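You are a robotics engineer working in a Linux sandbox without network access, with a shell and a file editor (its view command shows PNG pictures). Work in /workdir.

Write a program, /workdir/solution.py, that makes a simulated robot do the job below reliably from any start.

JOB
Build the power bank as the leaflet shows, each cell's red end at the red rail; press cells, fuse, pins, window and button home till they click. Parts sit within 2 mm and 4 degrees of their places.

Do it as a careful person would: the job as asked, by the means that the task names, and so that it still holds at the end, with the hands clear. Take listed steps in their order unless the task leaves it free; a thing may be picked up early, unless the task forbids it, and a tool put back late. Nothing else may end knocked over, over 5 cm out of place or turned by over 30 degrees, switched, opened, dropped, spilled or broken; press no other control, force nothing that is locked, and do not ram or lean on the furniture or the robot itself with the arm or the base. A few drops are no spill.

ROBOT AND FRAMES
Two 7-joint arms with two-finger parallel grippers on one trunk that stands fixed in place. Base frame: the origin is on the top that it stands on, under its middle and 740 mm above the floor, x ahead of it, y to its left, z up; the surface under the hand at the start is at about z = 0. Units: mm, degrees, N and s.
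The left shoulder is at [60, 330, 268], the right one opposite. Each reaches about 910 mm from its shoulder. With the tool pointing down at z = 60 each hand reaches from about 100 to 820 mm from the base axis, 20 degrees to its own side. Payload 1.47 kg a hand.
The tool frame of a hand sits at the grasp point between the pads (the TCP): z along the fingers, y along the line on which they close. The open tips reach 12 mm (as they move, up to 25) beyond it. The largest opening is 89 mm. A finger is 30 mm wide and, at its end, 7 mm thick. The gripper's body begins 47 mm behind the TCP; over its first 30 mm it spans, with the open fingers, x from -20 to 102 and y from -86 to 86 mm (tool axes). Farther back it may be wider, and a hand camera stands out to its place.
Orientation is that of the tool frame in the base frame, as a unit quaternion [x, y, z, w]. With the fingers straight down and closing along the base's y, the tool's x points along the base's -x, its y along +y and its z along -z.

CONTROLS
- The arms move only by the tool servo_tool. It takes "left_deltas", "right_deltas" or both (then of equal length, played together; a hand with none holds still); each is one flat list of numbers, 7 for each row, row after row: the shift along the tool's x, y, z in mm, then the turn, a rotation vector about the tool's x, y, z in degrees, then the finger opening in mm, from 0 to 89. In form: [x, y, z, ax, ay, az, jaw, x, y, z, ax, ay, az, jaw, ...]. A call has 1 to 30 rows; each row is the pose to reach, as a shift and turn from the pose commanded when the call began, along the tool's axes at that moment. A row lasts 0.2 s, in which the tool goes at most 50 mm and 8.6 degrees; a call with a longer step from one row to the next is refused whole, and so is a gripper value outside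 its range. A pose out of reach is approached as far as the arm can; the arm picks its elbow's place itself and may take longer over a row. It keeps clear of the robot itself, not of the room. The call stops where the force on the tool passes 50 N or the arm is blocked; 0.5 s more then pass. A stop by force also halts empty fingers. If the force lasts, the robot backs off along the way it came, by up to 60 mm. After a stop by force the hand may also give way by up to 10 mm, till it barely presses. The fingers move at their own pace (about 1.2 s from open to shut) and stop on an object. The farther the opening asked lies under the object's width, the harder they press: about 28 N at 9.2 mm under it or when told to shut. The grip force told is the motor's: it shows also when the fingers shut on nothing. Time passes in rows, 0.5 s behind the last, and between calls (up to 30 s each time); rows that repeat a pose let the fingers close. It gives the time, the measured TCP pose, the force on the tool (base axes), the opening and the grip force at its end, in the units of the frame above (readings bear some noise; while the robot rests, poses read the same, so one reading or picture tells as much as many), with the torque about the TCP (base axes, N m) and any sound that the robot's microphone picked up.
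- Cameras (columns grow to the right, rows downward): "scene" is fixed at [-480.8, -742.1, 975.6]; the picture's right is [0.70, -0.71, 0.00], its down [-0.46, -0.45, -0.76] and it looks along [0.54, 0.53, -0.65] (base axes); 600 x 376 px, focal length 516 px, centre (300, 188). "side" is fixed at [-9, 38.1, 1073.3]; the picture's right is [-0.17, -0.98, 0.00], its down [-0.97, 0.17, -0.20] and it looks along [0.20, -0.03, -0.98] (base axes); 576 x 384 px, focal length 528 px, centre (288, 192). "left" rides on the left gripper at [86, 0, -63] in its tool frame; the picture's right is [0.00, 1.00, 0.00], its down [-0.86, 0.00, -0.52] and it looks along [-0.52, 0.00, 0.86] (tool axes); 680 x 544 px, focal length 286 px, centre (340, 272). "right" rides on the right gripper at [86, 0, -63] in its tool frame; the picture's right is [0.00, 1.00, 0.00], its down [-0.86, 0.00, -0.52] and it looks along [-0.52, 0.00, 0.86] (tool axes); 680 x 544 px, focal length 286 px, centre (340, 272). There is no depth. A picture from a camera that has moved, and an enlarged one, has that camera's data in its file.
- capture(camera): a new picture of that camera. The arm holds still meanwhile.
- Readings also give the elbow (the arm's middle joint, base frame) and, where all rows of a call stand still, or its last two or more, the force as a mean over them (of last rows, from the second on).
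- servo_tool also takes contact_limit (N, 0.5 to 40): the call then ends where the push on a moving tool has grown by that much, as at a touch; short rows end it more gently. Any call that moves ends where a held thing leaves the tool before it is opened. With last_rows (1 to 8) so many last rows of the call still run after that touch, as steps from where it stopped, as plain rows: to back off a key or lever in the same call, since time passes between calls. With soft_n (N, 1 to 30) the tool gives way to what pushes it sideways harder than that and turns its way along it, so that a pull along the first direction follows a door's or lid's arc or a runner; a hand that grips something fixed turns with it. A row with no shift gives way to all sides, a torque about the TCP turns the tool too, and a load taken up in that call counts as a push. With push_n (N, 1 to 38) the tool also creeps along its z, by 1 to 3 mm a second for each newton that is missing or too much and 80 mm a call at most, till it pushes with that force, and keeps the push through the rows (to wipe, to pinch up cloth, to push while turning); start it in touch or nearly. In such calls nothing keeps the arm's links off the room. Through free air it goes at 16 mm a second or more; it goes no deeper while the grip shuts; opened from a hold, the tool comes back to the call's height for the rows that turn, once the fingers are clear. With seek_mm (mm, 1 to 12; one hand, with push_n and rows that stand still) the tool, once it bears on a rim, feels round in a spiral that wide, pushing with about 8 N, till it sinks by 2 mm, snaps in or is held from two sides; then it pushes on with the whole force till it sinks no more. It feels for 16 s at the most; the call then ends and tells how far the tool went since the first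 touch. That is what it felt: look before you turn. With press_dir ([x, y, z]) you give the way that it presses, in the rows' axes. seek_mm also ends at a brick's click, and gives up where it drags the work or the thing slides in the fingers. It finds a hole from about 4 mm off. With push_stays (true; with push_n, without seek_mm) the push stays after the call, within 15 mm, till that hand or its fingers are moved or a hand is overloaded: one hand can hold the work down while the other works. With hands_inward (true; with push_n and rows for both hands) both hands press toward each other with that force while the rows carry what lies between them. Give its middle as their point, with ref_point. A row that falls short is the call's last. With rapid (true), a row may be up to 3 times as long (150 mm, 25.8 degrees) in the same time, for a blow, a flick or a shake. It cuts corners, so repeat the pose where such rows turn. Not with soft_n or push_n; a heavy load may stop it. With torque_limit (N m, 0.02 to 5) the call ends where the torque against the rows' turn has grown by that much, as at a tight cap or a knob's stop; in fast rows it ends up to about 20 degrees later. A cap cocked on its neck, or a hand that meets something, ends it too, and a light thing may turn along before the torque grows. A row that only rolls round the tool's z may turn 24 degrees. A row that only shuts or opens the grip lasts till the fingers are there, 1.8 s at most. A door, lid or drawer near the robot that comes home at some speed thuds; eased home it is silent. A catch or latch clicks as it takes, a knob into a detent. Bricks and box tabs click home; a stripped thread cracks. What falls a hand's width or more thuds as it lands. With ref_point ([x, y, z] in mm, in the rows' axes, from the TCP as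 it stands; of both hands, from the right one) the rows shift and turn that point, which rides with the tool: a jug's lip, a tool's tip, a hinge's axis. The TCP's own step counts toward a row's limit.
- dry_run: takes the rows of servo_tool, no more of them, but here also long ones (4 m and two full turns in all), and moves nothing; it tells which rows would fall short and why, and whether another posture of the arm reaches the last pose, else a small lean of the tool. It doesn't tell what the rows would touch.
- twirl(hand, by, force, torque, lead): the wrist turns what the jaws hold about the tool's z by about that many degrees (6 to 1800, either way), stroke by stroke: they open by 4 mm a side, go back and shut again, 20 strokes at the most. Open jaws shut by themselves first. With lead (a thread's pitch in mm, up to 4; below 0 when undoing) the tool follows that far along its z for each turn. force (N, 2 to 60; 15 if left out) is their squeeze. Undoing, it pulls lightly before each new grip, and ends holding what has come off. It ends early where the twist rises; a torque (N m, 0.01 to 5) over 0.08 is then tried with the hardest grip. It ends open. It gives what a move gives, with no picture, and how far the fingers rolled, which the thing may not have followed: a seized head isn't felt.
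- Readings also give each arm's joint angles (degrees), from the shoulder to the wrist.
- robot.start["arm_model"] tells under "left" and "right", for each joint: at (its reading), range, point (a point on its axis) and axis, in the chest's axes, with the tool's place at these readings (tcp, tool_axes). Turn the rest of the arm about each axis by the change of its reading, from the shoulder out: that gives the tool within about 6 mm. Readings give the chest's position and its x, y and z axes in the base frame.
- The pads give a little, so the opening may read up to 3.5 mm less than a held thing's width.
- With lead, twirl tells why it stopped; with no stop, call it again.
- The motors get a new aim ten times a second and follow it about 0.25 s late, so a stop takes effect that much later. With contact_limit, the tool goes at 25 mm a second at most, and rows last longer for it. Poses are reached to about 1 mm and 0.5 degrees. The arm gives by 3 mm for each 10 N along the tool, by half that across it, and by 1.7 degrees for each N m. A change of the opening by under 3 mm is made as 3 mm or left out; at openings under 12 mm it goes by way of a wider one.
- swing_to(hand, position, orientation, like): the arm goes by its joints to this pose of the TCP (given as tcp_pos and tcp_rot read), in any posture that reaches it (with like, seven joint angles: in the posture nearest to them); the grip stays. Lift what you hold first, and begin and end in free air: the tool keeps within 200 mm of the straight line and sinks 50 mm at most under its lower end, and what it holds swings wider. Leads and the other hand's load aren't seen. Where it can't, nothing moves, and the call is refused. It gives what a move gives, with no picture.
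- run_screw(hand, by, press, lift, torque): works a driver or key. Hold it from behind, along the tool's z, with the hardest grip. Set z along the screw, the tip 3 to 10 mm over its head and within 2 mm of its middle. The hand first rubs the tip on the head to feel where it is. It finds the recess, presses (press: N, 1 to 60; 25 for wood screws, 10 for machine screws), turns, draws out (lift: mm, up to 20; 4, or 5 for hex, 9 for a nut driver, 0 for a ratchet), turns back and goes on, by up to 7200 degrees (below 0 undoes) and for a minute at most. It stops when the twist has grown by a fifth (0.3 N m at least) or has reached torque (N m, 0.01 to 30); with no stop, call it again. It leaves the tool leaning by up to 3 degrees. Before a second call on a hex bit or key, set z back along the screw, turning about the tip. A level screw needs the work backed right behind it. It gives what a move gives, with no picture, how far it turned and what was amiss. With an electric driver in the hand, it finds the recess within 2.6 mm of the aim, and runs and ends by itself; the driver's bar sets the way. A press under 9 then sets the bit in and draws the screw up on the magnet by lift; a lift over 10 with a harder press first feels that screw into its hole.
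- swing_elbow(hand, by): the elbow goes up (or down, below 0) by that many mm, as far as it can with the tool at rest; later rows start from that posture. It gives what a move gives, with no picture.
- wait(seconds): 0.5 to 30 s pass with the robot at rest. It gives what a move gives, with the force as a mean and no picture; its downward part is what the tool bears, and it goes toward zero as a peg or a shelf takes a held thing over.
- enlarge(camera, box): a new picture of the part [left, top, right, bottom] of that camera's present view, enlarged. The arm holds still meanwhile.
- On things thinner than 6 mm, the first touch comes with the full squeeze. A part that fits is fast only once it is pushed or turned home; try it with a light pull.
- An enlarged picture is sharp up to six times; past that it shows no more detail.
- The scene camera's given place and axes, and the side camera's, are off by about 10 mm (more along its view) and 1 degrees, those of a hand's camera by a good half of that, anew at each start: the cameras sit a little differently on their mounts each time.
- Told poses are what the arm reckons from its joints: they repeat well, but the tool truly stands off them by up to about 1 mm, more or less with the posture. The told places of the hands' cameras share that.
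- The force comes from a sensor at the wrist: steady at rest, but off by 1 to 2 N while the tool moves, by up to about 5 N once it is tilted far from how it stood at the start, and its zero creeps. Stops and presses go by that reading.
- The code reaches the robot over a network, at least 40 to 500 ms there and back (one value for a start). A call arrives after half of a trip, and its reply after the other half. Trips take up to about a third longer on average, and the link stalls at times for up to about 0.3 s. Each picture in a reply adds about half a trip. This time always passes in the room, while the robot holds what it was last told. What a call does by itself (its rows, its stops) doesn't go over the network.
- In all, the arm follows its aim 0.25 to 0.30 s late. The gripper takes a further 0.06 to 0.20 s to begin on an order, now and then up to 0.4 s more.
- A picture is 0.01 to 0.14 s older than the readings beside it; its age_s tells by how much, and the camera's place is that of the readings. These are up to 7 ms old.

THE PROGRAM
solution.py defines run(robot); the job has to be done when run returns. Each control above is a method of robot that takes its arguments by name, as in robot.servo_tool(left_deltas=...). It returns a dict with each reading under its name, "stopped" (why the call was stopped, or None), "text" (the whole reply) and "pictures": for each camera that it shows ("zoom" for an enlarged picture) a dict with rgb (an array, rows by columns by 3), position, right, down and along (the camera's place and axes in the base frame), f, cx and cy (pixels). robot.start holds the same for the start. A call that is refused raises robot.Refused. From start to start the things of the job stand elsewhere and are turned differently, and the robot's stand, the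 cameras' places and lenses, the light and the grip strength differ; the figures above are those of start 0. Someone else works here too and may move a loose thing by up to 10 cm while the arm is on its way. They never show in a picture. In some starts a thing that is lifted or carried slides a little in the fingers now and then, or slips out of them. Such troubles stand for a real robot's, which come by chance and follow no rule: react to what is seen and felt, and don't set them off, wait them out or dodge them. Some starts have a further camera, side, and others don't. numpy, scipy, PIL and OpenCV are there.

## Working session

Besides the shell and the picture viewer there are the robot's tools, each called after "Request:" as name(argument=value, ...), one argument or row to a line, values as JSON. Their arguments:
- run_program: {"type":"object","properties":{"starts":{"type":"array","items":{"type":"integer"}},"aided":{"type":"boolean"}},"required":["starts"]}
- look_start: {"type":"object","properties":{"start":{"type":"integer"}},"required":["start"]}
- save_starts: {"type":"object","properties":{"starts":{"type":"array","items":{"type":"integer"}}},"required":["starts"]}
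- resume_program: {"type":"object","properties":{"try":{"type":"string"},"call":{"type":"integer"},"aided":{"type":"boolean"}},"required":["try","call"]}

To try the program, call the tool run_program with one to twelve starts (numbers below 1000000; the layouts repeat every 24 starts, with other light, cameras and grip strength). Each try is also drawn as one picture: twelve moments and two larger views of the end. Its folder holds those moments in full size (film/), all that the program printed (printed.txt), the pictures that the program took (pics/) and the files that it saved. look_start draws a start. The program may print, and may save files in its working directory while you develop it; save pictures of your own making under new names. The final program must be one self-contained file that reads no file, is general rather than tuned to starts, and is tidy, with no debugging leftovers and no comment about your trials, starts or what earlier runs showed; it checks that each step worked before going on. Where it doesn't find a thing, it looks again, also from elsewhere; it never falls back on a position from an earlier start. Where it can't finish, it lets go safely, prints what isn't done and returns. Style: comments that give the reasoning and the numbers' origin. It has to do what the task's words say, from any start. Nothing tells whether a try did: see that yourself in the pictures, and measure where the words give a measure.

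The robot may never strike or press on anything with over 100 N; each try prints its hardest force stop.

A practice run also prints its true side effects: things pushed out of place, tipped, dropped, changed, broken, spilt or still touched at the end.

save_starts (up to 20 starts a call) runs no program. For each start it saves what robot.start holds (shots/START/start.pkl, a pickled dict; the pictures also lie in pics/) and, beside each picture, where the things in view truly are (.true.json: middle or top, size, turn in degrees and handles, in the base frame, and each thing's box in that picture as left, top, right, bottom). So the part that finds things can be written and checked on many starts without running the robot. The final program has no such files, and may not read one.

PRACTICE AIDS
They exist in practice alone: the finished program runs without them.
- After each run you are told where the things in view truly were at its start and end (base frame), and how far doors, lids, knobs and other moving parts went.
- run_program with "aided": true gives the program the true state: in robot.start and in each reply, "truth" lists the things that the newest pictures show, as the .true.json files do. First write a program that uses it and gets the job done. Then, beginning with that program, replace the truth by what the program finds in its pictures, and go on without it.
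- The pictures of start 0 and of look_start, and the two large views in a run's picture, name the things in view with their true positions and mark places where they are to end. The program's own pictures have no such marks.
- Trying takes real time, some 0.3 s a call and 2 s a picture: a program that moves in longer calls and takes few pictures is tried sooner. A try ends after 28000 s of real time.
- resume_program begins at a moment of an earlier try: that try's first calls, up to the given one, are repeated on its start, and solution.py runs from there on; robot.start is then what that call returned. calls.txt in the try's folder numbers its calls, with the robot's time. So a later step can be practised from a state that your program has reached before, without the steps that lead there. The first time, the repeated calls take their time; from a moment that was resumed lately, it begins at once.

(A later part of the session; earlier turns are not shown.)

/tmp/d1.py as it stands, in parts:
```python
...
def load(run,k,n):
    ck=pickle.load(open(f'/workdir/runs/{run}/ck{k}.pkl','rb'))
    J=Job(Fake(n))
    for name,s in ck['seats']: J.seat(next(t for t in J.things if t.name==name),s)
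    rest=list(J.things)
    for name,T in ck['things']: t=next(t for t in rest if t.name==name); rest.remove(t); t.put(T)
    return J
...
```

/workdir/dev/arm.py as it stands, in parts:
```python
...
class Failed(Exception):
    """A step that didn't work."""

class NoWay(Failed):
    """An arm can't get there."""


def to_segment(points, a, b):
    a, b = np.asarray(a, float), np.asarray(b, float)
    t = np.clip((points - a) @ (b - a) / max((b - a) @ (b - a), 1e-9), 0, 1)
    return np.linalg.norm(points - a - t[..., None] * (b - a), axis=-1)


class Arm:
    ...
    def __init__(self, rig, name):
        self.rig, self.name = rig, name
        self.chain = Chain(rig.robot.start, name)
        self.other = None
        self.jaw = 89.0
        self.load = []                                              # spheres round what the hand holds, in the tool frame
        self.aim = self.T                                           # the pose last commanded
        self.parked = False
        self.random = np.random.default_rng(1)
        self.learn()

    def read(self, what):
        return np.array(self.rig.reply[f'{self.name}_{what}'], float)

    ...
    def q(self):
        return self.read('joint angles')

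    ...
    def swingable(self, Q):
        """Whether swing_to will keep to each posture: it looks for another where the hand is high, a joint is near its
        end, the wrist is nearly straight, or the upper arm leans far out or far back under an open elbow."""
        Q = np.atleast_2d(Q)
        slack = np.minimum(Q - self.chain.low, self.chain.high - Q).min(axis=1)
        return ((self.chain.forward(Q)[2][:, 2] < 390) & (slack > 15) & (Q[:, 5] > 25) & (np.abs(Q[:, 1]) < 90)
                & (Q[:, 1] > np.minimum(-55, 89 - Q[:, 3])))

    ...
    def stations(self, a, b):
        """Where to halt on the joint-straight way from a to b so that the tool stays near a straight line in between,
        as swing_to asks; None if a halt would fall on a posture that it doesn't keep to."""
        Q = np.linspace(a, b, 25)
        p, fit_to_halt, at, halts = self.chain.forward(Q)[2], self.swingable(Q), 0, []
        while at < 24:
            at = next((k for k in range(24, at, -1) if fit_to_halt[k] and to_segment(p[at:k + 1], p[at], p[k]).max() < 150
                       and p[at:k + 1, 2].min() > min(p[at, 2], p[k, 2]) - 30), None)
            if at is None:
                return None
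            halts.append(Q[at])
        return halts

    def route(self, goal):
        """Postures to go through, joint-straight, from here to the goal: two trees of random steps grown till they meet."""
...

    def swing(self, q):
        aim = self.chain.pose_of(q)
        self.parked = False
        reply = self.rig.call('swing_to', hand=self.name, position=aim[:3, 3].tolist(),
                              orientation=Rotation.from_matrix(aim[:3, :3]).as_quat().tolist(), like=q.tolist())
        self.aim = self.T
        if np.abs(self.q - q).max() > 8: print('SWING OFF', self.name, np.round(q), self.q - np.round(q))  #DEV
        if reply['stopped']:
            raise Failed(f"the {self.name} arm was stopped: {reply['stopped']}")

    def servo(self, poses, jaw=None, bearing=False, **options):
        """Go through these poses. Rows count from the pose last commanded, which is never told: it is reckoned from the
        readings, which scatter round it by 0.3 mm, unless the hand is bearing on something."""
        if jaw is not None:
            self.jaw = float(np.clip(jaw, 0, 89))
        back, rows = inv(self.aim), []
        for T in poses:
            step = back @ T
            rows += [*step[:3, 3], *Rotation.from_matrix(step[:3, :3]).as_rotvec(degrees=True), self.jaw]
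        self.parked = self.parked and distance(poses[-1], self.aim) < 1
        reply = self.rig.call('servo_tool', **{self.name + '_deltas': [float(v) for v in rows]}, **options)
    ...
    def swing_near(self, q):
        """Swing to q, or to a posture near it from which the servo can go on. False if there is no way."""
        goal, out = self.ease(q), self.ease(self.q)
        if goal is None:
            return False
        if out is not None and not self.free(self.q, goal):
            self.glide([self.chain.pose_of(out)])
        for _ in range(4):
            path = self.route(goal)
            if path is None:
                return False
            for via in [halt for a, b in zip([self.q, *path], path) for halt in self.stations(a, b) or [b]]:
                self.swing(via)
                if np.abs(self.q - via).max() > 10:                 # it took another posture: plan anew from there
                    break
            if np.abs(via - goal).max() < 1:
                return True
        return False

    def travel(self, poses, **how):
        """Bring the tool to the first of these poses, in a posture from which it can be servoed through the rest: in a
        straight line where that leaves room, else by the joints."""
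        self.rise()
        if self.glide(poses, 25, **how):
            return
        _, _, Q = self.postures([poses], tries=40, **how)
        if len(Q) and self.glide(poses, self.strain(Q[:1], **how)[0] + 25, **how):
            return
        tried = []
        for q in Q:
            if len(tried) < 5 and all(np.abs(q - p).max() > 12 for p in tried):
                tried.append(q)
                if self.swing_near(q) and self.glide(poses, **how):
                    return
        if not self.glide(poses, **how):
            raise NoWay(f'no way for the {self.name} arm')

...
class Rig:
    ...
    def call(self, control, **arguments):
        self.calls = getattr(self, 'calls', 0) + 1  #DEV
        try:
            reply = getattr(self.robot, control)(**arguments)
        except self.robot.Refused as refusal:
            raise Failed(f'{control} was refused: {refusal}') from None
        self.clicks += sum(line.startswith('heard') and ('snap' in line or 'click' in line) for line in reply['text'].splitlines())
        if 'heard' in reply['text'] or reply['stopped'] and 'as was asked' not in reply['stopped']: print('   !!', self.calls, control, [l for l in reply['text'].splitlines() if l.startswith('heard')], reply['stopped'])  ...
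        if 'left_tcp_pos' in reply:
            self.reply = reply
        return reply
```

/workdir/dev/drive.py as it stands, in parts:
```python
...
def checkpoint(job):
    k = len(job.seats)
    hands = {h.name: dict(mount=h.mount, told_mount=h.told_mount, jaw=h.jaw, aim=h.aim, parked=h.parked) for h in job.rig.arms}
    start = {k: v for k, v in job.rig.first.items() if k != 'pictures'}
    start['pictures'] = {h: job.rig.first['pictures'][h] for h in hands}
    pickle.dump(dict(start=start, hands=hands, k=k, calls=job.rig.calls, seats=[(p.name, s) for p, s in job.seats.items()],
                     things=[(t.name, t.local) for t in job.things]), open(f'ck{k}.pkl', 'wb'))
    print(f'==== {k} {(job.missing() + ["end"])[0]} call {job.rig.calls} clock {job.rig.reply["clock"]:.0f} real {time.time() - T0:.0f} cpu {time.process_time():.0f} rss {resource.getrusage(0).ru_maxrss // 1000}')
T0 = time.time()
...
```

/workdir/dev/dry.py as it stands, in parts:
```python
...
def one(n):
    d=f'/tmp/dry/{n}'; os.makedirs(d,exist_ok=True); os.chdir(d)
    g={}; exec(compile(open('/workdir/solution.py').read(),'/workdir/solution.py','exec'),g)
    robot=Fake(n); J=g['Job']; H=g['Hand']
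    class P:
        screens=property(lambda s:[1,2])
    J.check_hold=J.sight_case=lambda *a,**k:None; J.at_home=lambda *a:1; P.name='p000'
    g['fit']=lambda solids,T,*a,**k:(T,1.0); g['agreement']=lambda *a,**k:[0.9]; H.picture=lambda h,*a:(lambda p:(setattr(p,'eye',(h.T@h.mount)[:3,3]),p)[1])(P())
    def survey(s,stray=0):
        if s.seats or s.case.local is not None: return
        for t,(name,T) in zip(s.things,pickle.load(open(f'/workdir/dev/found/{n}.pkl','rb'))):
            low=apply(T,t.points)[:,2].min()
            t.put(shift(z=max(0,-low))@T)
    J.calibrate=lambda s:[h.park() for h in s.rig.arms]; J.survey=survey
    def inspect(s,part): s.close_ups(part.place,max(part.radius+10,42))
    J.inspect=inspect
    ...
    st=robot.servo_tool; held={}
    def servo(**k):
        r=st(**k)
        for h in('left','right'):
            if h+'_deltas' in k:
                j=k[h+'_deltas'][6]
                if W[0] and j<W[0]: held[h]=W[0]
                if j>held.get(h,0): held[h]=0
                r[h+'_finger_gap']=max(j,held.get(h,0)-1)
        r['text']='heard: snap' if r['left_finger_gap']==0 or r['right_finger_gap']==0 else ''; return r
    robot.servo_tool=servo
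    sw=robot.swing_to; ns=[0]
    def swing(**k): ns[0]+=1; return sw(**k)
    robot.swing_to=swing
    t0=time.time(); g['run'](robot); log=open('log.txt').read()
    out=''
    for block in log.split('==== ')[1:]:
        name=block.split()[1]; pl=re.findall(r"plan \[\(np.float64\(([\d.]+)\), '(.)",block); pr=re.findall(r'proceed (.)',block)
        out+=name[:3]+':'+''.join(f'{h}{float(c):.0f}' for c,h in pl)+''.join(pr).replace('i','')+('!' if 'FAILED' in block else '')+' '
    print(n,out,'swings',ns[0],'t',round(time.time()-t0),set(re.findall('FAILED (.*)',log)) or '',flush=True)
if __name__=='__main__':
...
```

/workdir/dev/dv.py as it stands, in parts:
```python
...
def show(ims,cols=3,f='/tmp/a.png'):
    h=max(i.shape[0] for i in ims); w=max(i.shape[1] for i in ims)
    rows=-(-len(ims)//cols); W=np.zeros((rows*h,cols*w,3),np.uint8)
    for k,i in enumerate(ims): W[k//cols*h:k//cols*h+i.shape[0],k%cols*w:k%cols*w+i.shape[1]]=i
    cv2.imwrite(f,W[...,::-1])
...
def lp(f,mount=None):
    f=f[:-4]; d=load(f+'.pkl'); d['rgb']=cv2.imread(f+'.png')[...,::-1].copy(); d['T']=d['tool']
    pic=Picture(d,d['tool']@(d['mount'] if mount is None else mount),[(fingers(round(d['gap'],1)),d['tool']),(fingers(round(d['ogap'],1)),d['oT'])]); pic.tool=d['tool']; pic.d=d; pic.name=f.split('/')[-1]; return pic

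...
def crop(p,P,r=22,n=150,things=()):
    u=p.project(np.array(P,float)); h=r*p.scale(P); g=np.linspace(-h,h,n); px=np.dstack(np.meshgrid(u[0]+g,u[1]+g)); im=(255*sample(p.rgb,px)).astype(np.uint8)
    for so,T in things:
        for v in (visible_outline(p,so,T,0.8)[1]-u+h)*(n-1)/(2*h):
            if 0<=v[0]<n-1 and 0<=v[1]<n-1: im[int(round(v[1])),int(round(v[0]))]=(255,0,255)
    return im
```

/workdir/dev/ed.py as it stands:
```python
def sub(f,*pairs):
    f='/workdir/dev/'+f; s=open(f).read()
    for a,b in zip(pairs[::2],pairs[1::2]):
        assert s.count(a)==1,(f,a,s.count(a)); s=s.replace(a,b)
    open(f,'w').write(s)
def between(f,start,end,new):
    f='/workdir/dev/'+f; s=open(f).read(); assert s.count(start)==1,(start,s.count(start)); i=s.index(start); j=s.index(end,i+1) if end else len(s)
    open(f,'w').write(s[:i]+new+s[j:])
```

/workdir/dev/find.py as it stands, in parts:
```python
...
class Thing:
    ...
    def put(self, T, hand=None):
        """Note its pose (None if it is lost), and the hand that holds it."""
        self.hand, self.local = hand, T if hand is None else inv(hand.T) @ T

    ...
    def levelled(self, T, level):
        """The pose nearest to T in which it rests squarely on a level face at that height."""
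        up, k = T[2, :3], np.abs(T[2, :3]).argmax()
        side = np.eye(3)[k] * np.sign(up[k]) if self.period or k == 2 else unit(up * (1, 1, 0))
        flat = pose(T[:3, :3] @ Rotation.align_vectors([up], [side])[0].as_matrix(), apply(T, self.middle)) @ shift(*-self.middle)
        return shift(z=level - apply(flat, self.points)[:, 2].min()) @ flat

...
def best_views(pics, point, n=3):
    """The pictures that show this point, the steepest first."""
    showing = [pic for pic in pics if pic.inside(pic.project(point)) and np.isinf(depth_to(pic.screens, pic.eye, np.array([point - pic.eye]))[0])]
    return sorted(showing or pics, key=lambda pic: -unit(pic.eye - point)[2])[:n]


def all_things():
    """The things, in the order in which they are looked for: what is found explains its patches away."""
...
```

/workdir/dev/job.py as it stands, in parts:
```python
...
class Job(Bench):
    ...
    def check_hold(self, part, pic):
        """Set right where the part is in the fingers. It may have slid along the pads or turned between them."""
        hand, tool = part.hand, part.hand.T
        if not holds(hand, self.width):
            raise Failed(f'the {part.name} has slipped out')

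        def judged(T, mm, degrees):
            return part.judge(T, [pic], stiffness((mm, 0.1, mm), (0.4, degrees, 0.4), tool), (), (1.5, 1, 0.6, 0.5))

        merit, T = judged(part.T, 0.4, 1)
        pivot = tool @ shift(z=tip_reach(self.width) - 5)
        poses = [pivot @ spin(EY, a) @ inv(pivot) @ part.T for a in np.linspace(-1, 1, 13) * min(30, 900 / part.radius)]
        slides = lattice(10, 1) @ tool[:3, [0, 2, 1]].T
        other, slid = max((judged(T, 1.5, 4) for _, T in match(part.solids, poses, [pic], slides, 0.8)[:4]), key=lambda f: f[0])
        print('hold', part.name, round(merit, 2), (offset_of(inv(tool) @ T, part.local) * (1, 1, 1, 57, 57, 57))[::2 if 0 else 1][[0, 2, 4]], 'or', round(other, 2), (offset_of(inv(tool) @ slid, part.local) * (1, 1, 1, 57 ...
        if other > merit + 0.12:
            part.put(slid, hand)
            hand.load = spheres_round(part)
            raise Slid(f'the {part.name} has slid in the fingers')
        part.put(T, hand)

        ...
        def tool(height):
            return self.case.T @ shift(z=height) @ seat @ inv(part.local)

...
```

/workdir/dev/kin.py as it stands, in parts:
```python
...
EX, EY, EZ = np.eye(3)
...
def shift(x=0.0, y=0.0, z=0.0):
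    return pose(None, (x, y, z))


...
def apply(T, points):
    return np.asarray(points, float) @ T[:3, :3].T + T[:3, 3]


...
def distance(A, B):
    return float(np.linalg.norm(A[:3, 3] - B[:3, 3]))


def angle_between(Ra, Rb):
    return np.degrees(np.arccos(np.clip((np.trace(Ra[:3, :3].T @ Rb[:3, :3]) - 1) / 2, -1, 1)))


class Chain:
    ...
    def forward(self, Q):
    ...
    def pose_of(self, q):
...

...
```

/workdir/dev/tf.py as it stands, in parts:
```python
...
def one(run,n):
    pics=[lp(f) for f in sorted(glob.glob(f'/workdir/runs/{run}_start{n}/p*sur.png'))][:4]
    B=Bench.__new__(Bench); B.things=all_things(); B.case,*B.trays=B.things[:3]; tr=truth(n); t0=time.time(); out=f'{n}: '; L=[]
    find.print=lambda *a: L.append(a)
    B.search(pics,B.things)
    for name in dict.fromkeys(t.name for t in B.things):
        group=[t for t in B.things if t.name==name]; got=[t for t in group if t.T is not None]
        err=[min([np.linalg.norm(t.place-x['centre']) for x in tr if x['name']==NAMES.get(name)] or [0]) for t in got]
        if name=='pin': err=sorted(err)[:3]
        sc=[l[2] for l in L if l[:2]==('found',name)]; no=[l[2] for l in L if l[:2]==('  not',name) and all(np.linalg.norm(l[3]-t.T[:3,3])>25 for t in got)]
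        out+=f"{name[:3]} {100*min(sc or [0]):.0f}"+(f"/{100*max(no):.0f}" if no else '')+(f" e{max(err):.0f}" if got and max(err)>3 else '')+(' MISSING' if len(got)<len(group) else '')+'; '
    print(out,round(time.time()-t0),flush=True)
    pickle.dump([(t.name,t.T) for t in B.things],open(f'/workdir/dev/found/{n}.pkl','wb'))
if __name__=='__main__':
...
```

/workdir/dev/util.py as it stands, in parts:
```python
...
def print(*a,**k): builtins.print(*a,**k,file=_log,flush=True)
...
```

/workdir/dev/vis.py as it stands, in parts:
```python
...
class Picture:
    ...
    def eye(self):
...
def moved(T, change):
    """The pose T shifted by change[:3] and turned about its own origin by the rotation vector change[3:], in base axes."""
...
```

```bash
cd /workdir/dev; export OMP_NUM_THREADS=1 OPENBLAS_NUM_THREADS=1; python3 - <<'E'
import pickle,json,glob
from find import *
np.set_printoptions(precision=1,suppress=True,linewidth=200)
for n in range(24):
    tr={}
    for f in glob.glob(f'/workdir/shots/{n}/pics/*.true.json'):
        for t in json.load(open(f))['things']: tr[(t['name'],tuple(t['centre']))]=t
    print(n,' '.join(f"{k[0].split()[-1][:4]}({k[1][0]:.0f},{k[1][1]:.0f},{t['foot_top_z'][0]:.0f},t{t['tilt']})" for k,t in sorted(tr.items()) if 'cell' not in k[0][-4:]))
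E
```

```text
0 pad(179,-310,11,t0) pad(224,-310,11,t0) pin(136,198,-3,t90) pin(140,374,0,t90) pin(372,375,0,t90) fuse(271,44,0,t90) case(176,-70,0,t0) lid(306,-310,4,t0) boar(267,369,0,t0) modu(204,199,4,t0)
1 pad(183,-312,11,t0) pad(228,-312,11,t0) pin(140,204,-2,t113) pin(253,164,4,t90) pin(261,359,-1,t90) fuse(272,6,0,t90) case(197,-123,0,t0) lid(310,-312,4,t0) boar(171,393,0,t0) modu(216,266,4,t0)
2 pad(191,-307,11,t0) pad(236,-306,11,t0) pin(180,295,4,t90) pin(187,275,5,t0) pin(216,305,4,t93) fuse(292,-56,0,t90) case(213,-70,0,t0) lid(318,-304,4,t0) boar(193,397,0,t0) modu(238,350,0,t0)
3 pad(183,-312,11,t0) pad(228,-312,11,t0) pin(150,297,3,t93) pin(227,318,-1,t90) pin(359,245,4,t91) fuse(291,-34,0,t90) case(192,-67,0,t0) lid(310,-312,4,t0) boar(238,256,4,t0) modu(178,352,0,t0)
4 pad(183,-312,11,t0) pad(228,-312,11,t0) pin(137,194,-3,t105) pin(195,293,1,t90) pin(336,343,0,t90) fuse(197,162,4,t90) case(200,-73,0,t0) lid(310,-312,4,t0) boar(385,387,0,t0) modu(238,210,4,t0)
5 pad(183,-312,11,t0) pad(228,-312,11,t0) pin(202,359,-1,t90) pin(287,257,3,t89) pin(332,327,0,t90) fuse(243,148,6,t0) case(192,-70,0,t0) lid(310,-312,4,t0) boar(375,376,0,t0) modu(243,208,4,t0)
6 pad(183,-312,11,t0) pad(228,-312,11,t0) pin(160,229,3,t90) pin(186,140,5,t0) pin(203,204,3,t90) fuse(266,157,4,t90) case(179,-65,0,t0) lid(310,-312,4,t0) boar(234,407,0,t0) modu(384,318,0,t16)
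7 pad(183,-312,11,t0) pad(228,-312,11,t0) pin(211,257,3,t90) pin(253,246,3,t90) pin(303,357,0,t90) fuse(273,-1,0,t90) case(174,-76,0,t0) lid(310,-312,4,t0) boar(185,380,0,t0) modu(254,371,0,t0)
8 pad(183,-312,11,t0) pad(228,-312,11,t0) pin(251,296,3,t90) pin(367,188,3,t93) pin(390,266,0,t90) fuse(213,104,4,t90) case(173,-72,0,t0) lid(310,-312,4,t0) boar(243,191,4,t0) modu(154,349,0,t0)
9 pad(183,-312,11,t0) pad(228,-312,11,t0) pin(133,225,0,t90) pin(172,235,4,t90) pin(340,243,3,t93) fuse(248,145,6,t0) case(213,-70,0,t0) lid(310,-312,4,t0) boar(233,195,4,t0) modu(221,352,0,t0)
10 pad(183,-312,11,t0) pad(228,-312,11,t0) pin(251,220,3,t90) pin(253,169,1,t90) pin(394,242,-3,t90) fuse(301,-4,0,t90) case(198,-94,0,t0) lid(310,-312,4,t0) boar(315,381,0,t0) modu(162,324,0,t0)
11 pad(183,-312,11,t0) pad(228,-312,11,t0) pin(139,164,-1,t111) pin(196,314,-2,t110) pin(384,314,-1,t90) fuse(296,0,0,t90) case(213,-70,0,t0) lid(310,-312,4,t0) boar(307,375,0,t0) modu(214,168,4,t0)
12 pad(183,-312,11,t0) pad(228,-312,11,t0) pin(215,411,-1,t90) pin(221,251,3,t90) pin(271,292,3,t90) fuse(279,25,0,t90) case(188,-72,0,t0) lid(310,-312,4,t0) boar(372,353,0,t0) modu(161,200,4,t0)
13 pad(184,-310,11,t0) pad(229,-308,11,t0) pin(130,257,0,t90) pin(224,313,-2,t113) pin(285,341,0,t90) fuse(214,160,4,t90) case(213,-70,0,t0) lid(311,-305,4,t0) boar(312,279,4,t0) modu(182,375,0,t0)
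14 pad(187,-312,11,t0) pad(232,-311,11,t0) pin(167,198,4,t90) pin(198,356,-1,t90) pin(359,323,-3,t90) fuse(214,136,4,t90) case(213,-70,0,t0) lid(314,-311,4,t0) boar(258,335,0,t0) modu(168,404,0,t0)
15 pad(183,-312,11,t0) pad(228,-312,11,t0) pin(203,263,4,t90) pin(249,322,0,t90) pin(388,205,-1,t90) fuse(238,150,6,t0) case(192,-61,0,t0) lid(310,-312,4,t0) boar(318,363,0,t0) modu(388,250,0,t0)
16 pad(183,-312,11,t0) pad(228,-312,11,t0) pin(204,261,3,t90) pin(377,254,-2,t110) pin(384,327,-1,t90) fuse(145,42,0,t90) case(221,-75,0,t0) lid(310,-312,4,t0) boar(164,326,0,t0) modu(153,378,0,t0)
17 pad(183,-312,11,t0) pad(228,-312,11,t0) pin(220,261,3,t90) pin(284,319,-1,t90) pin(320,400,-1,t90) fuse(215,73,4,t104) case(197,-112,0,t0) lid(310,-312,4,t0) boar(176,391,0,t0) modu(350,325,0,t0)
18 pad(183,-312,11,t0) pad(228,-312,11,t0) pin(127,169,-1,t90) pin(212,275,1,t90) pin(255,347,0,t90) fuse(214,135,4,t90) case(170,-85,0,t0) lid(310,-312,4,t0) boar(236,256,4,t0) modu(187,347,0,t0)
19 pad(183,-312,11,t0) pad(228,-312,11,t0) pin(140,248,-2,t111) pin(159,177,4,t90) pin(283,302,4,t92) fuse(213,138,4,t90) case(213,-70,0,t0) lid(310,-312,4,t0) boar(219,223,4,t0) modu(164,373,0,t0)
20 pad(183,-312,11,t0) pad(228,-312,11,t0) pin(231,352,-2,t90) pin(251,188,4,t90) pin(376,171,-1,t112) fuse(238,150,6,t0) case(226,-76,0,t0) lid(310,-312,4,t0) boar(384,348,0,t0) modu(170,404,0,t0)
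21 pad(183,-312,11,t0) pad(228,-312,11,t0) pin(230,275,3,t90) pin(238,189,3,t90) pin(344,294,3,t90) fuse(233,125,4,t90) case(226,-76,0,t0) lid(310,-312,4,t0) boar(179,389,0,t0) modu(309,358,0,t0)
22 pad(183,-312,11,t0) pad(228,-312,11,t0) pin(310,304,3,t93) pin(361,362,-1,t90) pin(386,262,0,t90) fuse(151,56,0,t122) case(192,-68,0,t0) lid(310,-312,4,t0) boar(233,254,4,t0) modu(170,212,4,t0)
23 pad(183,-312,11,t0) pad(228,-312,11,t0) pin(135,258,0,t105) pin(385,230,-1,t90) pin(390,167,-1,t90) fuse(201,48,0,t90) case(189,-89,0,t0) lid(310,-312,4,t0) boar(264,366,0,t0) modu(209,351,0,t0)
```

```bash
cd /workdir/dev; export OMP_NUM_THREADS=1 OPENBLAS_NUM_THREADS=1; python3 - <<'E'
from ed import *
sub('arm.py','''class NoWay(Failed):
    """An arm can't get there."""
''','''class NoWay(Failed):
    """An arm can't get there."""


class Refusal(Failed):
    """The robot has refused a call, and has not moved."""
''',"raise Failed(f'{control} was refused: {refusal}') from None","raise Refusal(f'{control} was refused: {refusal}') from None",
"""        self.parked = False
        self.random""","""        self.parked = False
        self.refused = []                                           # the swings that the robot would not make on this trip
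        self.random""",
"""        p, fit_to_halt, at, halts = self.chain.forward(Q)[2], self.swingable(Q), 0, []
        while at < 24:
            at = next((k for k in range(24, at, -1) if fit_to_halt[k] and to_segment(p[at:k + 1], p[at], p[k]).max() < 150
                       and p[at:k + 1, 2].min() > min(p[at, 2], p[k, 2]) - 30), None)
""","""        p, fit_to_halt, at, halts = self.chain.forward(Q)[2], self.swingable(Q), 0, []
        while at < 24:
            at = next((k for k in range(24, at, -1) if fit_to_halt[k] and to_segment(p[at:k + 1], p[at], p[k]).max() < 150
                       and p[at:k + 1, 2].min() > min(p[at, 2], p[k, 2]) - 30
                       and all(np.abs(Q[[at, k]] - ends).max() > 0.3 * np.ptp(ends, axis=0).max() for ends in self.refused)), None)
""")
between('arm.py',"    def swing(self, q):","    def servo(",'''    def swing(self, q):
        """Swing to q; whether the arm got to that very posture."""
        aim = self.chain.pose_of(q)
        self.parked = False
        q0 = self.q  #DEV
        try:
            reply = self.rig.call('swing_to', hand=self.name, position=aim[:3, 3].tolist(),
                                  orientation=Rotation.from_matrix(aim[:3, :3]).as_quat().tolist(), like=q.tolist())
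        except Refusal:
            print('SWING REFUSED', self.name, q0.round(1).tolist(), q.round(1).tolist(), self.other.q.tolist(), self.jaw, self.other.jaw)  #DEV
            self.refused.append(np.array([self.q, q]))
            return False
        self.aim = self.T
        SWINGS.append((self.name, q0, q, self.q, self.other.q, self.jaw, self.other.jaw))  #DEV
        if np.abs(self.q - q).max() > 8: print('SWING OFF', self.name, np.round(q), self.q - np.round(q))  #DEV
        if reply['stopped']:
            raise Failed(f"the {self.name} arm was stopped: {reply['stopped']}")
        return np.abs(self.q - q).max() < 10

''')
between('arm.py',"        for _ in range(4):\n            path = self.route(goal)","    def travel(",'''        self.refused = []
        for _ in range(6):                                          # after a refusal or another posture: plan anew from there
            path = self.route(goal)
            if path is None:
                return False
            halts = [halt for a, b in zip([self.q, *path], path) for halt in self.stations(a, b) or [b]]
            if all(self.swing(halt) for halt in halts) or distance(self.T, self.chain.pose_of(goal)) < 10 > np.abs(self.q - goal).max() - 15:
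                return True
        return False

''')
sub('arm.py',"""            if all(self.swing(halt) for halt in halts) or distance(self.T, self.chain.pose_of(goal)) < 10 > np.abs(self.q - goal).max() - 15:
""","""            if all(self.swing(halt) for halt in halts) or distance(self.T, self.chain.pose_of(goal)) < 10 and not self.refused:
""")
open('util.py','a').write('''SWINGS=[]
def told_truth(job,part,tag):
    tr=job.rig.truth
    if not tr: return
    want={'case':'power bank case','lid':'power bank lid','pad':'cell pad','cell':'round cell','pin':'corner pin','torch':'torch module','fuse':'flat fuse','board':'socket board'}.get(part.name)
    c=[t for t in tr if t['name']==want or want is None and part.name in t['name']]
    if not c: return print('truth',tag,part.name,'none',set(t['name'] for t in tr))
    t=min(c,key=lambda t:np.linalg.norm(part.place-t['centre'])); tool=part.hand.T
    print('truth',tag,part.name,'off',tool[:3,:3].T@(t['centre']-part.place),'tilt',t['tilt'],round(np.degrees(np.arccos(np.clip(part.T[2,2],-1,1)))),'yaw',t['yaw'],round(np.degrees(np.arctan2(part.T[1,0],part.T[0,0]))),'g',(-tool[2,:3]).round(1))
''')
sub('arm.py',"""        if 'left_tcp_pos' in reply:
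""","""        self.truth = reply.get('truth')  #DEV
        if 'left_tcp_pos' in reply:
""")
sub('job.py',"""        merit, T = judged(part.T, 0.4, 1)
""","""        told_truth(self, part, TAG[0])  #DEV
        merit, T = judged(part.T, 0.4, 1)
""")
sub('drive.py',"""    print(f'==== {k}""","""    pickle.dump(SWINGS, open('swings.pkl', 'wb'))
    print(f'==== {k}""")
s=open('dry.py').read()
s=s.replace("g['fit']=","g['match']=lambda solids,poses,*a,**k:[(1,poses[0])]; P.T=np.eye(4); g['fit']=")
s=s.replace("""            low=apply(T,t.points)[:,2].min()
            t.put(shift(z=max(0,-low))@T)
""","""            low=apply(T,t.points)[:,2].min(); t.put(T)
            if 'tray' in name or name=='case': t.put(t.levelled(T,0)); continue
            on=np.isfinite(g['depth_to']([(x.solids,x.T) for x in s.trays],t.place+100*EZ,-EZ[None])[0])
            lv=min([l for l in t.levels if (l>0)==on] or t.levels,key=lambda l:abs(l-low))
            if name=='pad': lv=11
            F=t.levelled(T,lv)
            if angle_between(F,T)>(8 if name in('pin','button') else 12): F=shift(z=max(0,-low))@T
            t.put(F)
""")
s=s.replace("    print(n,out,","    err=re.findall(r'\\n(\\w*(?:Error|Failed|NoWay).*)',log)\n    print(n,out,err or '',")
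s=s.replace("t0=time.time(); g['run'](robot)","g['builtins']=type('B',(),{'print':staticmethod(lambda *a,**k:print(*a,**k) if 'file' in k else 0)})\n    t0=time.time(); g['run'](robot)")
open('dry.py','w').write(s)
E
python3 mk.py 0
```

```text
(no output)
```

Request:
run_program(
  starts=[20,21,22,23],
)

```text
start 20: the program ran to its end; ended at 154 s after 77 calls; force stops 0; side effects: none; picture: runs/027_start20/film.png
truly, at the start (base frame, mm): power bank case middle [226.0, -76.0, 13.0], turned -93.0 degrees; socket board middle [384.0, 348.0, 8.0], turned -59.0 degrees; torch module middle [170.0, 404.0, 8.0], turned 132.0 degrees; cell pad middle [228.0, -312.0, 14.0], turned -90.0 degrees; cell pad middle [183.0, -312.0, 14.0], turned -90.0 degrees; power bank lid middle [310.0, -312.0, 18.0], turned -90.0 degrees; flat fuse middle [238.0, 150.0, 15.0], turned -90.0 degrees; round cell middle [313.0, 275.0, 14.0], turned -90.0 degrees; round cell middle [313.0, 239.0, 14.0], turned 90.0 degrees; round cell middle [313.0, 203.0, 14.0], turned -90.0 degrees; round cell middle [313.0, 167.0, 14.0], turned -90.0 degrees; round cell middle [313.0, 131.0, 14.0], turned 90.0 degrees; round cell middle [313.0, 95.0, 14.0], turned -90.0 degrees; corner pin middle [251.0, 188.0, 11.0], turned 47.0 degrees; corner pin middle [376.0, 171.0, 10.0], turned 0.0 degrees; corner pin middle [231.0, 352.0, 7.0], turned 142.0 degrees
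truly, at the end (base frame, mm): power bank case middle [226.0, -76.0, 13.0], turned -93.0 degrees; socket board middle [384.0, 348.0, 8.0], turned -59.0 degrees; torch module middle [170.0, 404.0, 8.0], turned 132.0 degrees; cell pad middle [228.0, -312.0, 14.0], turned -90.0 degrees; cell pad middle [183.0, -312.0, 14.0], turned -90.0 degrees; power bank lid middle [310.0, -312.0, 18.0], turned -90.0 degrees; flat fuse middle [238.0, 150.0, 15.0], turned -90.0 degrees; round cell middle [313.0, 275.0, 14.0], turned -90.0 degrees; round cell middle [313.0, 239.0, 14.0], turned 90.0 degrees; round cell middle [313.0, 203.0, 14.0], turned -90.0 degrees; round cell middle [313.0, 167.0, 14.0], turned -90.0 degrees; round cell middle [313.0, 131.0, 14.0], turned 90.0 degrees; round cell middle [313.0, 95.0, 14.0], turned -90.0 degrees; corner pin middle [251.0, 188.0, 11.0], turned 47.0 degrees; corner pin middle [376.0, 171.0, 10.0], turned 0.0 degrees; corner pin middle [231.0, 352.0, 7.0], turned 142.0 degrees

start 21: the program ran to its end; ended at 149 s after 75 calls; force stops 0; side effects: none; picture: runs/027_start21/film.png
truly, at the start (base frame, mm): power bank case middle [226.0, -76.0, 13.0], turned -91.0 degrees; socket board middle [179.0, 389.0, 8.0], turned 58.0 degrees; torch module middle [309.0, 358.0, 8.0], turned 98.0 degrees; cell pad middle [228.0, -312.0, 14.0], turned -90.0 degrees; cell pad middle [183.0, -312.0, 14.0], turned -90.0 degrees; power bank lid middle [310.0, -312.0, 18.0], turned -90.0 degrees; flat fuse middle [233.0, 125.0, 7.0], turned -161.0 degrees; round cell middle [213.0, 334.0, 9.0], turned 70.0 degrees; round cell middle [313.0, 239.0, 14.0], turned 90.0 degrees; round cell middle [313.0, 203.0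, 14.0], turned -90.0 degrees; round cell middle [313.0, 167.0, 14.0], turned -90.0 degrees; round cell middle [313.0, 131.0, 14.0], turned 90.0 degrees; round cell middle [329.0, 76.0, 13.0], turned 87.0 degrees; corner pin middle [238.0, 189.0, 11.0], turned 161.0 degrees; corner pin middle [344.0, 294.0, 11.0], turned -175.0 degrees; corner pin middle [230.0, 275.0, 11.0], turned -54.0 degrees
truly, at the end (base frame, mm): power bank case middle [226.0, -76.0, 13.0], turned -91.0 degrees; socket board middle [179.0, 389.0, 8.0], turned 58.0 degrees; torch module middle [309.0, 358.0, 8.0], turned 98.0 degrees; cell pad middle [228.0, -312.0, 14.0], turned -90.0 degrees; cell pad middle [183.0, -312.0, 14.0], turned -90.0 degrees; power bank lid middle [310.0, -312.0, 18.0], turned -90.0 degrees; flat fuse middle [233.0, 125.0, 7.0], turned -161.0 degrees; round cell middle [213.0, 334.0, 9.0], turned 70.0 degrees; round cell middle [313.0, 239.0, 14.0], turned 90.0 degrees; round cell middle [313.0, 203.0, 14.0], turned -90.0 degrees; round cell middle [313.0, 167.0, 14.0], turned -90.0 degrees; round cell middle [313.0, 131.0, 14.0], turned 90.0 degrees; round cell middle [329.0, 76.0, 13.0], turned 87.0 degrees; corner pin middle [238.0, 189.0, 11.0], turned 161.0 degrees; corner pin middle [344.0, 294.0, 11.0], turned -175.0 degrees; corner pin middle [230.0, 275.0, 11.0], turned -54.0 degrees

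start 22: the program ran to its end; ended at 154 s after 70 calls; force stops 0; side effects: none; picture: runs/027_start22/film.png
truly, at the start (base frame, mm): power bank case middle [192.0, -68.0, 13.0], turned 95.0 degrees; socket board middle [233.0, 254.0, 12.0], turned 160.0 degrees; torch module middle [170.0, 212.0, 12.0], turned -46.0 degrees; cell pad middle [228.0, -312.0, 14.0], turned -90.0 degrees; cell pad middle [183.0, -312.0, 14.0], turned -90.0 degrees; power bank lid middle [310.0, -312.0, 18.0], turned -90.0 degrees; flat fuse middle [151.0, 56.0, 7.0], turned 0.0 degrees; round cell middle [247.0, 350.0, 9.0], turned -137.0 degrees; round cell middle [313.0, 239.0, 14.0], turned 90.0 degrees; round cell middle [313.0, 203.0, 14.0], turned -90.0 degrees; round cell middle [313.0, 167.0, 14.0], turned -90.0 degrees; round cell middle [313.0, 131.0, 14.0], turned 90.0 degrees; round cell middle [313.0, 95.0, 14.0], turned -90.0 degrees; corner pin middle [310.0, 304.0, 11.0], turned -155.0 degrees; corner pin middle [361.0, 362.0, 7.0], turned 134.0 degrees; corner pin middle [386.0, 262.0, 7.0], turned 162.0 degrees
truly, at the end (base frame, mm): power bank case middle [192.0, -68.0, 13.0], turned 95.0 degrees; socket board middle [233.0, 254.0, 12.0], turned 160.0 degrees; torch module middle [170.0, 212.0, 12.0], turned -46.0 degrees; cell pad middle [228.0, -312.0, 14.0], turned -90.0 degrees; cell pad middle [183.0, -312.0, 14.0], turned -90.0 degrees; power bank lid middle [310.0, -312.0, 18.0], turned -90.0 degrees; flat fuse middle [151.0, 56.0, 7.0], turned 0.0 degrees; round cell middle [247.0, 350.0, 9.0], turned -137.0 degrees; round cell middle [313.0, 239.0, 14.0], turned 90.0 degrees; round cell middle [313.0, 203.0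, 14.0], turned -90.0 degrees; round cell middle [313.0, 167.0, 14.0], turned -90.0 degrees; round cell middle [313.0, 131.0, 14.0], turned 90.0 degrees; round cell middle [313.0, 95.0, 14.0], turned -90.0 degrees; corner pin middle [310.0, 304.0, 11.0], turned -155.0 degrees; corner pin middle [361.0, 362.0, 7.0], turned 134.0 degrees; corner pin middle [386.0, 262.0, 7.0], turned 162.0 degrees

start 23: the program ran to its end; ended at 134 s after 77 calls; force stops 0; side effects: none; picture: runs/027_start23/film.png
truly, at the start (base frame, mm): power bank case middle [189.0, -89.0, 13.0], turned 31.0 degrees; socket board middle [264.0, 366.0, 8.0], turned 107.0 degrees; torch module middle [209.0, 351.0, 8.0], turned -152.0 degrees; cell pad middle [228.0, -312.0, 14.0], turned -90.0 degrees; cell pad middle [183.0, -312.0, 14.0], turned -90.0 degrees; power bank lid middle [310.0, -312.0, 18.0], turned -90.0 degrees; flat fuse middle [201.0, 48.0, 3.0], turned -11.0 degrees; round cell middle [213.0, 258.0, 13.0], turned 103.0 degrees; round cell middle [313.0, 239.0, 14.0], turned 90.0 degrees; round cell middle [313.0, 203.0, 14.0], turned -90.0 degrees; round cell middle [313.0, 167.0, 14.0], turned -90.0 degrees; round cell middle [313.0, 131.0, 14.0], turned 90.0 degrees; round cell middle [313.0, 95.0, 14.0], turned -90.0 degrees; corner pin middle [135.0, 258.0, 9.0], turned -174.0 degrees; corner pin middle [385.0, 230.0, 7.0], turned -24.0 degrees; corner pin middle [390.0, 167.0, 7.0], turned 37.0 degrees
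truly, at the end (base frame, mm): power bank case middle [189.0, -89.0, 13.0], turned 31.0 degrees; socket board middle [264.0, 366.0, 8.0], turned 107.0 degrees; torch module middle [209.0, 351.0, 8.0], turned -152.0 degrees; cell pad middle [228.0, -312.0, 14.0], turned -90.0 degrees; cell pad middle [183.0, -312.0, 14.0], turned -90.0 degrees; power bank lid middle [310.0, -312.0, 18.0], turned -90.0 degrees; flat fuse middle [201.0, 48.0, 3.0], turned -11.0 degrees; round cell middle [213.0, 258.0, 13.0], turned 103.0 degrees; round cell middle [313.0, 239.0, 14.0], turned 90.0 degrees; round cell middle [313.0, 203.0, 14.0], turned -90.0 degrees; round cell middle [313.0, 167.0, 14.0], turned -90.0 degrees; round cell middle [313.0, 131.0, 14.0], turned 90.0 degrees; round cell middle [313.0, 95.0, 14.0], turned -90.0 degrees; corner pin middle [135.0, 258.0, 9.0], turned -174.0 degrees; corner pin middle [385.0, 230.0, 7.0], turned -24.0 degrees; corner pin middle [390.0, 167.0, 7.0], turned 37.0 degrees
```

```bash
cd /workdir/dev; export OMP_NUM_THREADS=1 OPENBLAS_NUM_THREADS=1; timeout 200 python3 tf.py 027:{20,21,22,23}; python3 mk.py; (python3 dry.py $(seq 0 23) > /tmp/dry.out 2>&1 &) ; sleep 420; cut -c1-330 /tmp/dry.out
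```

```text
20: cas 60; par 38; lid 57/33; lid 81; pad 79; cel 69; pin 75/37; but 75/32; tor 87/61; fus 70; boa 65; win 68/39;  28
21: cas 83; par 55; lid 57; lid 59/36; pad 82; cel 60; pin 93/51; but 83; tor 83/48; fus 88; boa 59/34; win 66/48;  33
22: cas 76; par 45; lid 56/41; lid 65/33; pad 81; cel 61/56; pin 92/38; but 91/73; tor 93/50; fus 90; boa 55/40; win 59/39;  36
23: cas 77; par 46; lid 55/36; lid 84; pad 81; cel 69/32; pin 88/53; but 80/66; tor 83/43; fus 92; boa 68/36; win 75/54;  38
0 boa:l32 tor:r74l19p fus:l108r50ph cel:l20 cel:l25 cel:r24 cel:l25 cel:l33 cel:l18 pad:l21! pad:!  ['Failed: no hand can get at the pad'] swings 38 t 42 {'no hand can get at the pad'}
1 boa:r79l15p tor:r32 fus:l59h cel:l20 cel:l24 cel:l17 cel:l18 cel:l17 cel:l16 pad:l19 pad:r52 lid:l12 pin:r76l145l90l58pph! pin:r36h pin:r59h pin:l72ppppppp!  ['Failed: the pin cannot be put down'] swings 92 t 66 {'the pin cannot be put down', 'no way for the left arm'}
2 boa:l78l15p tor:l27 fus:r58h cel:l28 cel:l17 cel:l22 cel:l17 cel:l17 cel:l21 pad:l17 pad:l46 lid:r10 pin:l48h pin:r15 pin:r85r52ph pin:r43h win:l14 but:r18 end:   swings 82 t 69 
4 boa:l22 tor:r23 fus:!  ['Failed: no hand can get at the fuse'] swings 10 t 10 {'no hand can get at the fuse'}
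3 boa:r28 tor:l42 fus:r58h cel:l19 cel:r70r20p cel:l20 cel:l24 cel:l19 cel:l15 pad:l61 pad:l18 lid:r14 pin:r98r143r127r175r43ppph! pin:r94l35h! pin:r38h pin:r94!  ['Failed: no hand can get at the pin'] swings 80 t 73 {'no hand can get at the pin', 'no way for the right arm'}
6 boa:r77r20p tor:l61l106l156l206l256l306pppppp  ['RuntimeError: put downs'] swings 16 t 17 
5 boa:l21 tor:r24 fus:l17 cel:r86 cel:l30 cel:l21 cel:l21 cel:l18 cel:l16 pad:l61 pad:l20 lid:r12 pin:r48h pin:l65l124l171r36ppph pin:r39h pin:r39h win:l27 but:l10 end:   swings 74 t 72 
8 boa:l30 tor:!  ['Failed: no hand can get at the torch'] swings 19 t 11 {'no hand can get at the torch'}
7 boa:l88l16p tor:l31 fus:r58h cel:r28 cel:l38 cel:l25 cel:l20 cel:l21 cel:l17 pad:l82l18p pad:l12 lid:r15 pin:r47h pin:r48h pin:r55h pin:l70r43ph win:r27 but:l13 end:   swings 107 t 67 
10 boa:l21 tor:l47 fus:l58h cel:l25 cel:r30 cel:l19 cel:l17 cel:l18 cel:l18 pad:l19 pad:l46 lid:l11!  ['NoWay: no way for the left arm'] swings 49 t 34 {'no way for the left arm'}
9 boa:l20 tor:l27 fus:l20 cel:l23 cel:l19 cel:l17 cel:l17 cel:l17 cel:l17 pad:l20 pad:l51 lid:r10 pin:l59h pin:r75r48ph pin:r75r36ph pin:r37h win:l14 but:r14 end:   swings 70 t 67 
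11 boa:l23 tor:l32 fus:r60h cel:l17 cel:l17 cel:l23 cel:r22 cel:l17 cel:l18 pad:l58 pad:l18 lid:r10 pin:r79r132r61pph pin:l44h pin:r38h pin:r35h win:l32 but:l14 end:   swings 81 t 66 
13 boa:l21 tor:l68l15p fus:!  ['Failed: no hand can get at the fuse'] swings 11 t 12 {'no hand can get at the fuse'}
12 boa:l16 tor:l28 fus:r60h cel:r24 cel:l38 cel:l25 cel:l18 cel:l17 cel:l20 pad:l22 pad:l54 lid:l12 pin:r73r45ph pin:r55h pin:l72r36ph pin:l46h win:l15 but:l66l49ph end:   swings 102 t 67 
15 boa:l22 tor:l31 fus:r48h cel:l28l26l30l29l28l26!  ['Failed: no hand can get at the cell'] swings 18 t 28 {'no hand can get at the cell', 'no way for the left arm'}
16 boa:!  ['Failed: no hand can get at the board'] swings 12 t 8 {'no hand can get at the board'}
17 boa:l53 tor:l33 fus:!  ['Failed: no hand can get at the fuse'] swings 7 t 10 {'no hand can get at the fuse'}
14 boa:l35 tor:l81l17p fus:r96r51ph cel:l26 cel:l19 cel:l16 cel:l21 cel:l20 cel:l18 pad:l19 pad:r48 lid:r8 pin:r56r84l67ph! pin:r86r56l36ph! pin:r35h pin:r58l75r37ph! win:l20 but:l5 end:   swings 87 t 78 {'no way for the right arm'}
```

```bash
cd /workdir/dev; sleep 100; tail -n +18 /tmp/dry.out | cut -c1-330; cat dv.py | head -60
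```

```text
14 boa:l35 tor:l81l17p fus:r96r51ph cel:l26 cel:l19 cel:l16 cel:l21 cel:l20 cel:l18 pad:l19 pad:r48 lid:r8 pin:r56r84l67ph! pin:r86r56l36ph! pin:r35h pin:r58l75r37ph! win:l20 but:l5 end:   swings 87 t 78 {'no way for the right arm'}
18 boa:r23 tor:l63l14p fus:r82l45ph cel:l30 cel:l25 cel:l17 cel:l17 cel:l18 cel:l20 pad:l19 pad:l50 lid:l11!  ['NoWay: no way for the left arm'] swings 41 t 35 {'no way for the left arm'}
19 boa:r66l15p tor:r49 fus:!  ['Failed: no hand can get at the fuse'] swings 14 t 11 {'no hand can get at the fuse'}
20 boa:l19 tor:r42 fus:l22 cel:l17 cel:l16 cel:l18 cel:l21 cel:l18 cel:l20 pad:l50 pad:l18 lid:r10 pin:r41h pin:r41h pin:r55h pin:l77r36ph win:l14 but:l12 end:   swings 76 t 59 
21 boa:r79l16p tor:l24 fus:r101r50ph cel:r40l16! cel:l15 cel:l16 cel:l22 cel:l21 cel:l65l20p pad:l53 pad:l18 lid:r9 pin:r50h pin:r65l125r57pph pin:r39h pin:r39h win:l26 but:r13 end:   swings 80 t 67 {'no way for the right arm'}
23 boa:r28 tor:l38 fus:l78l56ph cel:l38 cel:l22 cel:l20 cel:l17 cel:l16 cel:l15 pad:l50 pad:l22 lid:l11!  ['NoWay: no way for the left arm'] swings 34 t 33 {'no way for the left arm'}
import sys,glob,pickle
sys.path.insert(0,'/workdir/dev')
from shapes import *
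np.set_printoptions(precision=2,suppress=True,linewidth=200)
def load(f): return pickle.load(open(f,'rb'))
MOUNT=pose(np.column_stack([EY,turn(EY,-31.14)@-EX,turn(EY,-31.14)@EZ]),(86.2,0,-62.7))
def told(p): return pose(Rotation.from_matrix(np.array([p['right'],p['down'],p['along']]).T).as_matrix(),p['position'])
def tool(p):
    T=told(p)@inv(MOUNT); T[:3,3]=p['T'][:3,3]; return T
def overlay(pic,things,scale=1,col=(255,0,255),spacing=0.7):
    im=cv2.resize(pic.rgb,None,fx=scale,fy=scale,interpolation=cv2.INTER_CUBIC) if scale!=1 else pic.rgb.copy()
    for i,(solids,T) in enumerate(things):
        w,px,n,k=visible_outline(pic,solids,T,spacing,[t for j,t in enumerate(things) if j!=i])
        for u in (px+0.5)*scale-0.5:
            im[int(round(u[1])),int(round(u[0]))]=col
    return im
def show(ims,cols=3,f='/tmp/a.png'):
    h=max(i.shape[0] for i in ims); w=max(i.shape[1] for i in ims)
    rows=-(-len(ims)//cols); W=np.zeros((rows*h,cols*w,3),np.uint8)
    for k,i in enumerate(ims): W[k//cols*h:k//cols*h+i.shape[0],k%cols*w:k%cols*w+i.shape[1]]=i
    cv2.imwrite(f,W[...,::-1])
def rect(pic,T,z,xr,yr,s=3,grid=20):
    x,y=np.meshgrid(np.arange(xr[0],xr[1],1/s),np.arange(yr[1],yr[0],-1/s))
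    im=(255*sample(pic.rgb,pic.project(apply(T,np.dstack([x,y,0*x+z]))))).astype(np.uint8)
    for g in range(int(np.ceil(xr[0]/grid))*grid,int(xr[1]),grid):
        u=int((g-xr[0])*s); im[::4,u]=(255,255,0); cv2.putText(im,str(g),(u+2,12),0,.4,(255,0,255),1)
    for g in range(int(np.ceil(yr[0]/grid))*grid+grid,int(yr[1]),grid):
        v=int((yr[1]-g)*s); im[v,::4]=(255,255,0); cv2.putText(im,str(g),(2,v-2),0,.4,(255,0,255),1)
    return im
def lp(f,mount=None):
    f=f[:-4]; d=load(f+'.pkl'); d['rgb']=cv2.imread(f+'.png')[...,::-1].copy(); d['T']=d['tool']
    pic=Picture(d,d['tool']@(d['mount'] if mount is None else mount),[(fingers(round(d['gap'],1)),d['tool']),(fingers(round(d['ogap'],1)),d['oT'])]); pic.tool=d['tool']; pic.d=d; pic.name=f.split('/')[-1]; return pic

import json
def truth(n):
    seen={}
    for f in glob.glob(f'/workdir/shots/{n%24}/pics/*.true.json'):
        for t in json.load(open(f))['things']: seen[(t['name'],tuple(t['centre']))]=t
    return list(seen.values())
def mosaic(pics,z=5,xr=(90,450),yr=(-440,470),s=1.5):
    y,x=np.meshgrid(np.arange(yr[1],yr[0],-1/s),np.arange(xr[1],xr[0],-1/s)); P=np.dstack([x,y,0*x+z]); best=np.zeros(x.shape); im=np.zeros(x.shape+(3,),np.uint8)
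    for p in pics:
        px=p.project(P); w=p.inside(px)*sample(uncovered(p,()),px)*unit(p.eye-P)[...,2]; m=w>best; im[m]=255*sample(p.rgb,px)[m]; best=np.maximum(best,w)
    return im

def crop(p,P,r=22,n=150,things=()):
    u=p.project(np.array(P,float)); h=r*p.scale(P); g=np.linspace(-h,h,n); px=np.dstack(np.meshgrid(u[0]+g,u[1]+g)); im=(255*sample(p.rgb,px)).astype(np.uint8)
    for so,T in things:
        for v in (visible_outline(p,so,T,0.8)[1]-u+h)*(n-1)/(2*h):
            if 0<=v[0]<n-1 and 0<=v[1]<n-1: im[int(round(v[1])),int(round(v[0]))]=(255,0,255)
    return im
```

```bash
cd /workdir/dev; export OMP_NUM_THREADS=1 OPENBLAS_NUM_THREADS=1; cat > /tmp/v1.py <<'E'
import sys; sys.path.insert(0,'/workdir/dev')
from dv import *
from find import *
RUN={2:'015',**{k:'016' for k in (1,3,4,5,6,7,8,9,10,11,12)},**{k:'017' for k in (0,13,14,15,16)},**{k:'019' for k in (17,18,19)},**{k:'027' for k in (20,21,22,23)}}
ims=[]
for a in sys.argv[1:]:
    n,name,*k=a.split(':'); n=int(n)
    pics=[lp(f) for f in sorted(glob.glob(f'/workdir/runs/{RUN[n]}_start{n}/p*sur.png'))][:4]
    th=all_things()
    for t,(_,T) in zip(th,load(f'/workdir/dev/found/{n}.pkl')): t.put(T)
    t=[t for t in th if t.name==name][int(k[0]) if k else 0]
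    p=best_views(pics,t.place)[0]
    im=crop(p,t.place,55,380,[(t.solids,t.T)]); cv2.putText(im,a,(5,15),0,.5,(255,255,0),1); ims.append(im)
    print(a,t.place,'up',t.T[2,:3],'low',apply(t.T,t.points)[:,2].min())
show(ims,4)
E
python3 /tmp/v1.py 4:fuse 13:fuse 17:fuse 19:fuse 6:torch 8:torch 16:board 0:pad
```

```text
4:fuse [197.9  161.1    8.02] up [ 0.02  1.   -0.03] low 4.9886850446308575
13:fuse [214.24 160.3    7.16] up [-0.02  1.   -0.06] low 3.882962443532547
17:fuse [213.88  73.44   7.92] up [-0.    0.97 -0.26] low 3.115680888226204
19:fuse [213.06 138.28   7.45] up [-0.01  1.   -0.  ] low 4.712660322308585
6:torch [384.64 317.51   8.32] up [ 0.01 -0.27  0.96] low -0.7487444777310781
8:torch [154.19 350.05   7.59] up [ 0.01 -0.    1.  ] low -0.05581592867364247
16:board [163.61 325.97   7.01] up [0.02 0.01 1.  ] low -0.8977149756305429
0:pad [ 179.18 -310.66   13.57] up [ 0.   -0.02  1.  ] low 10.67402128127135
```

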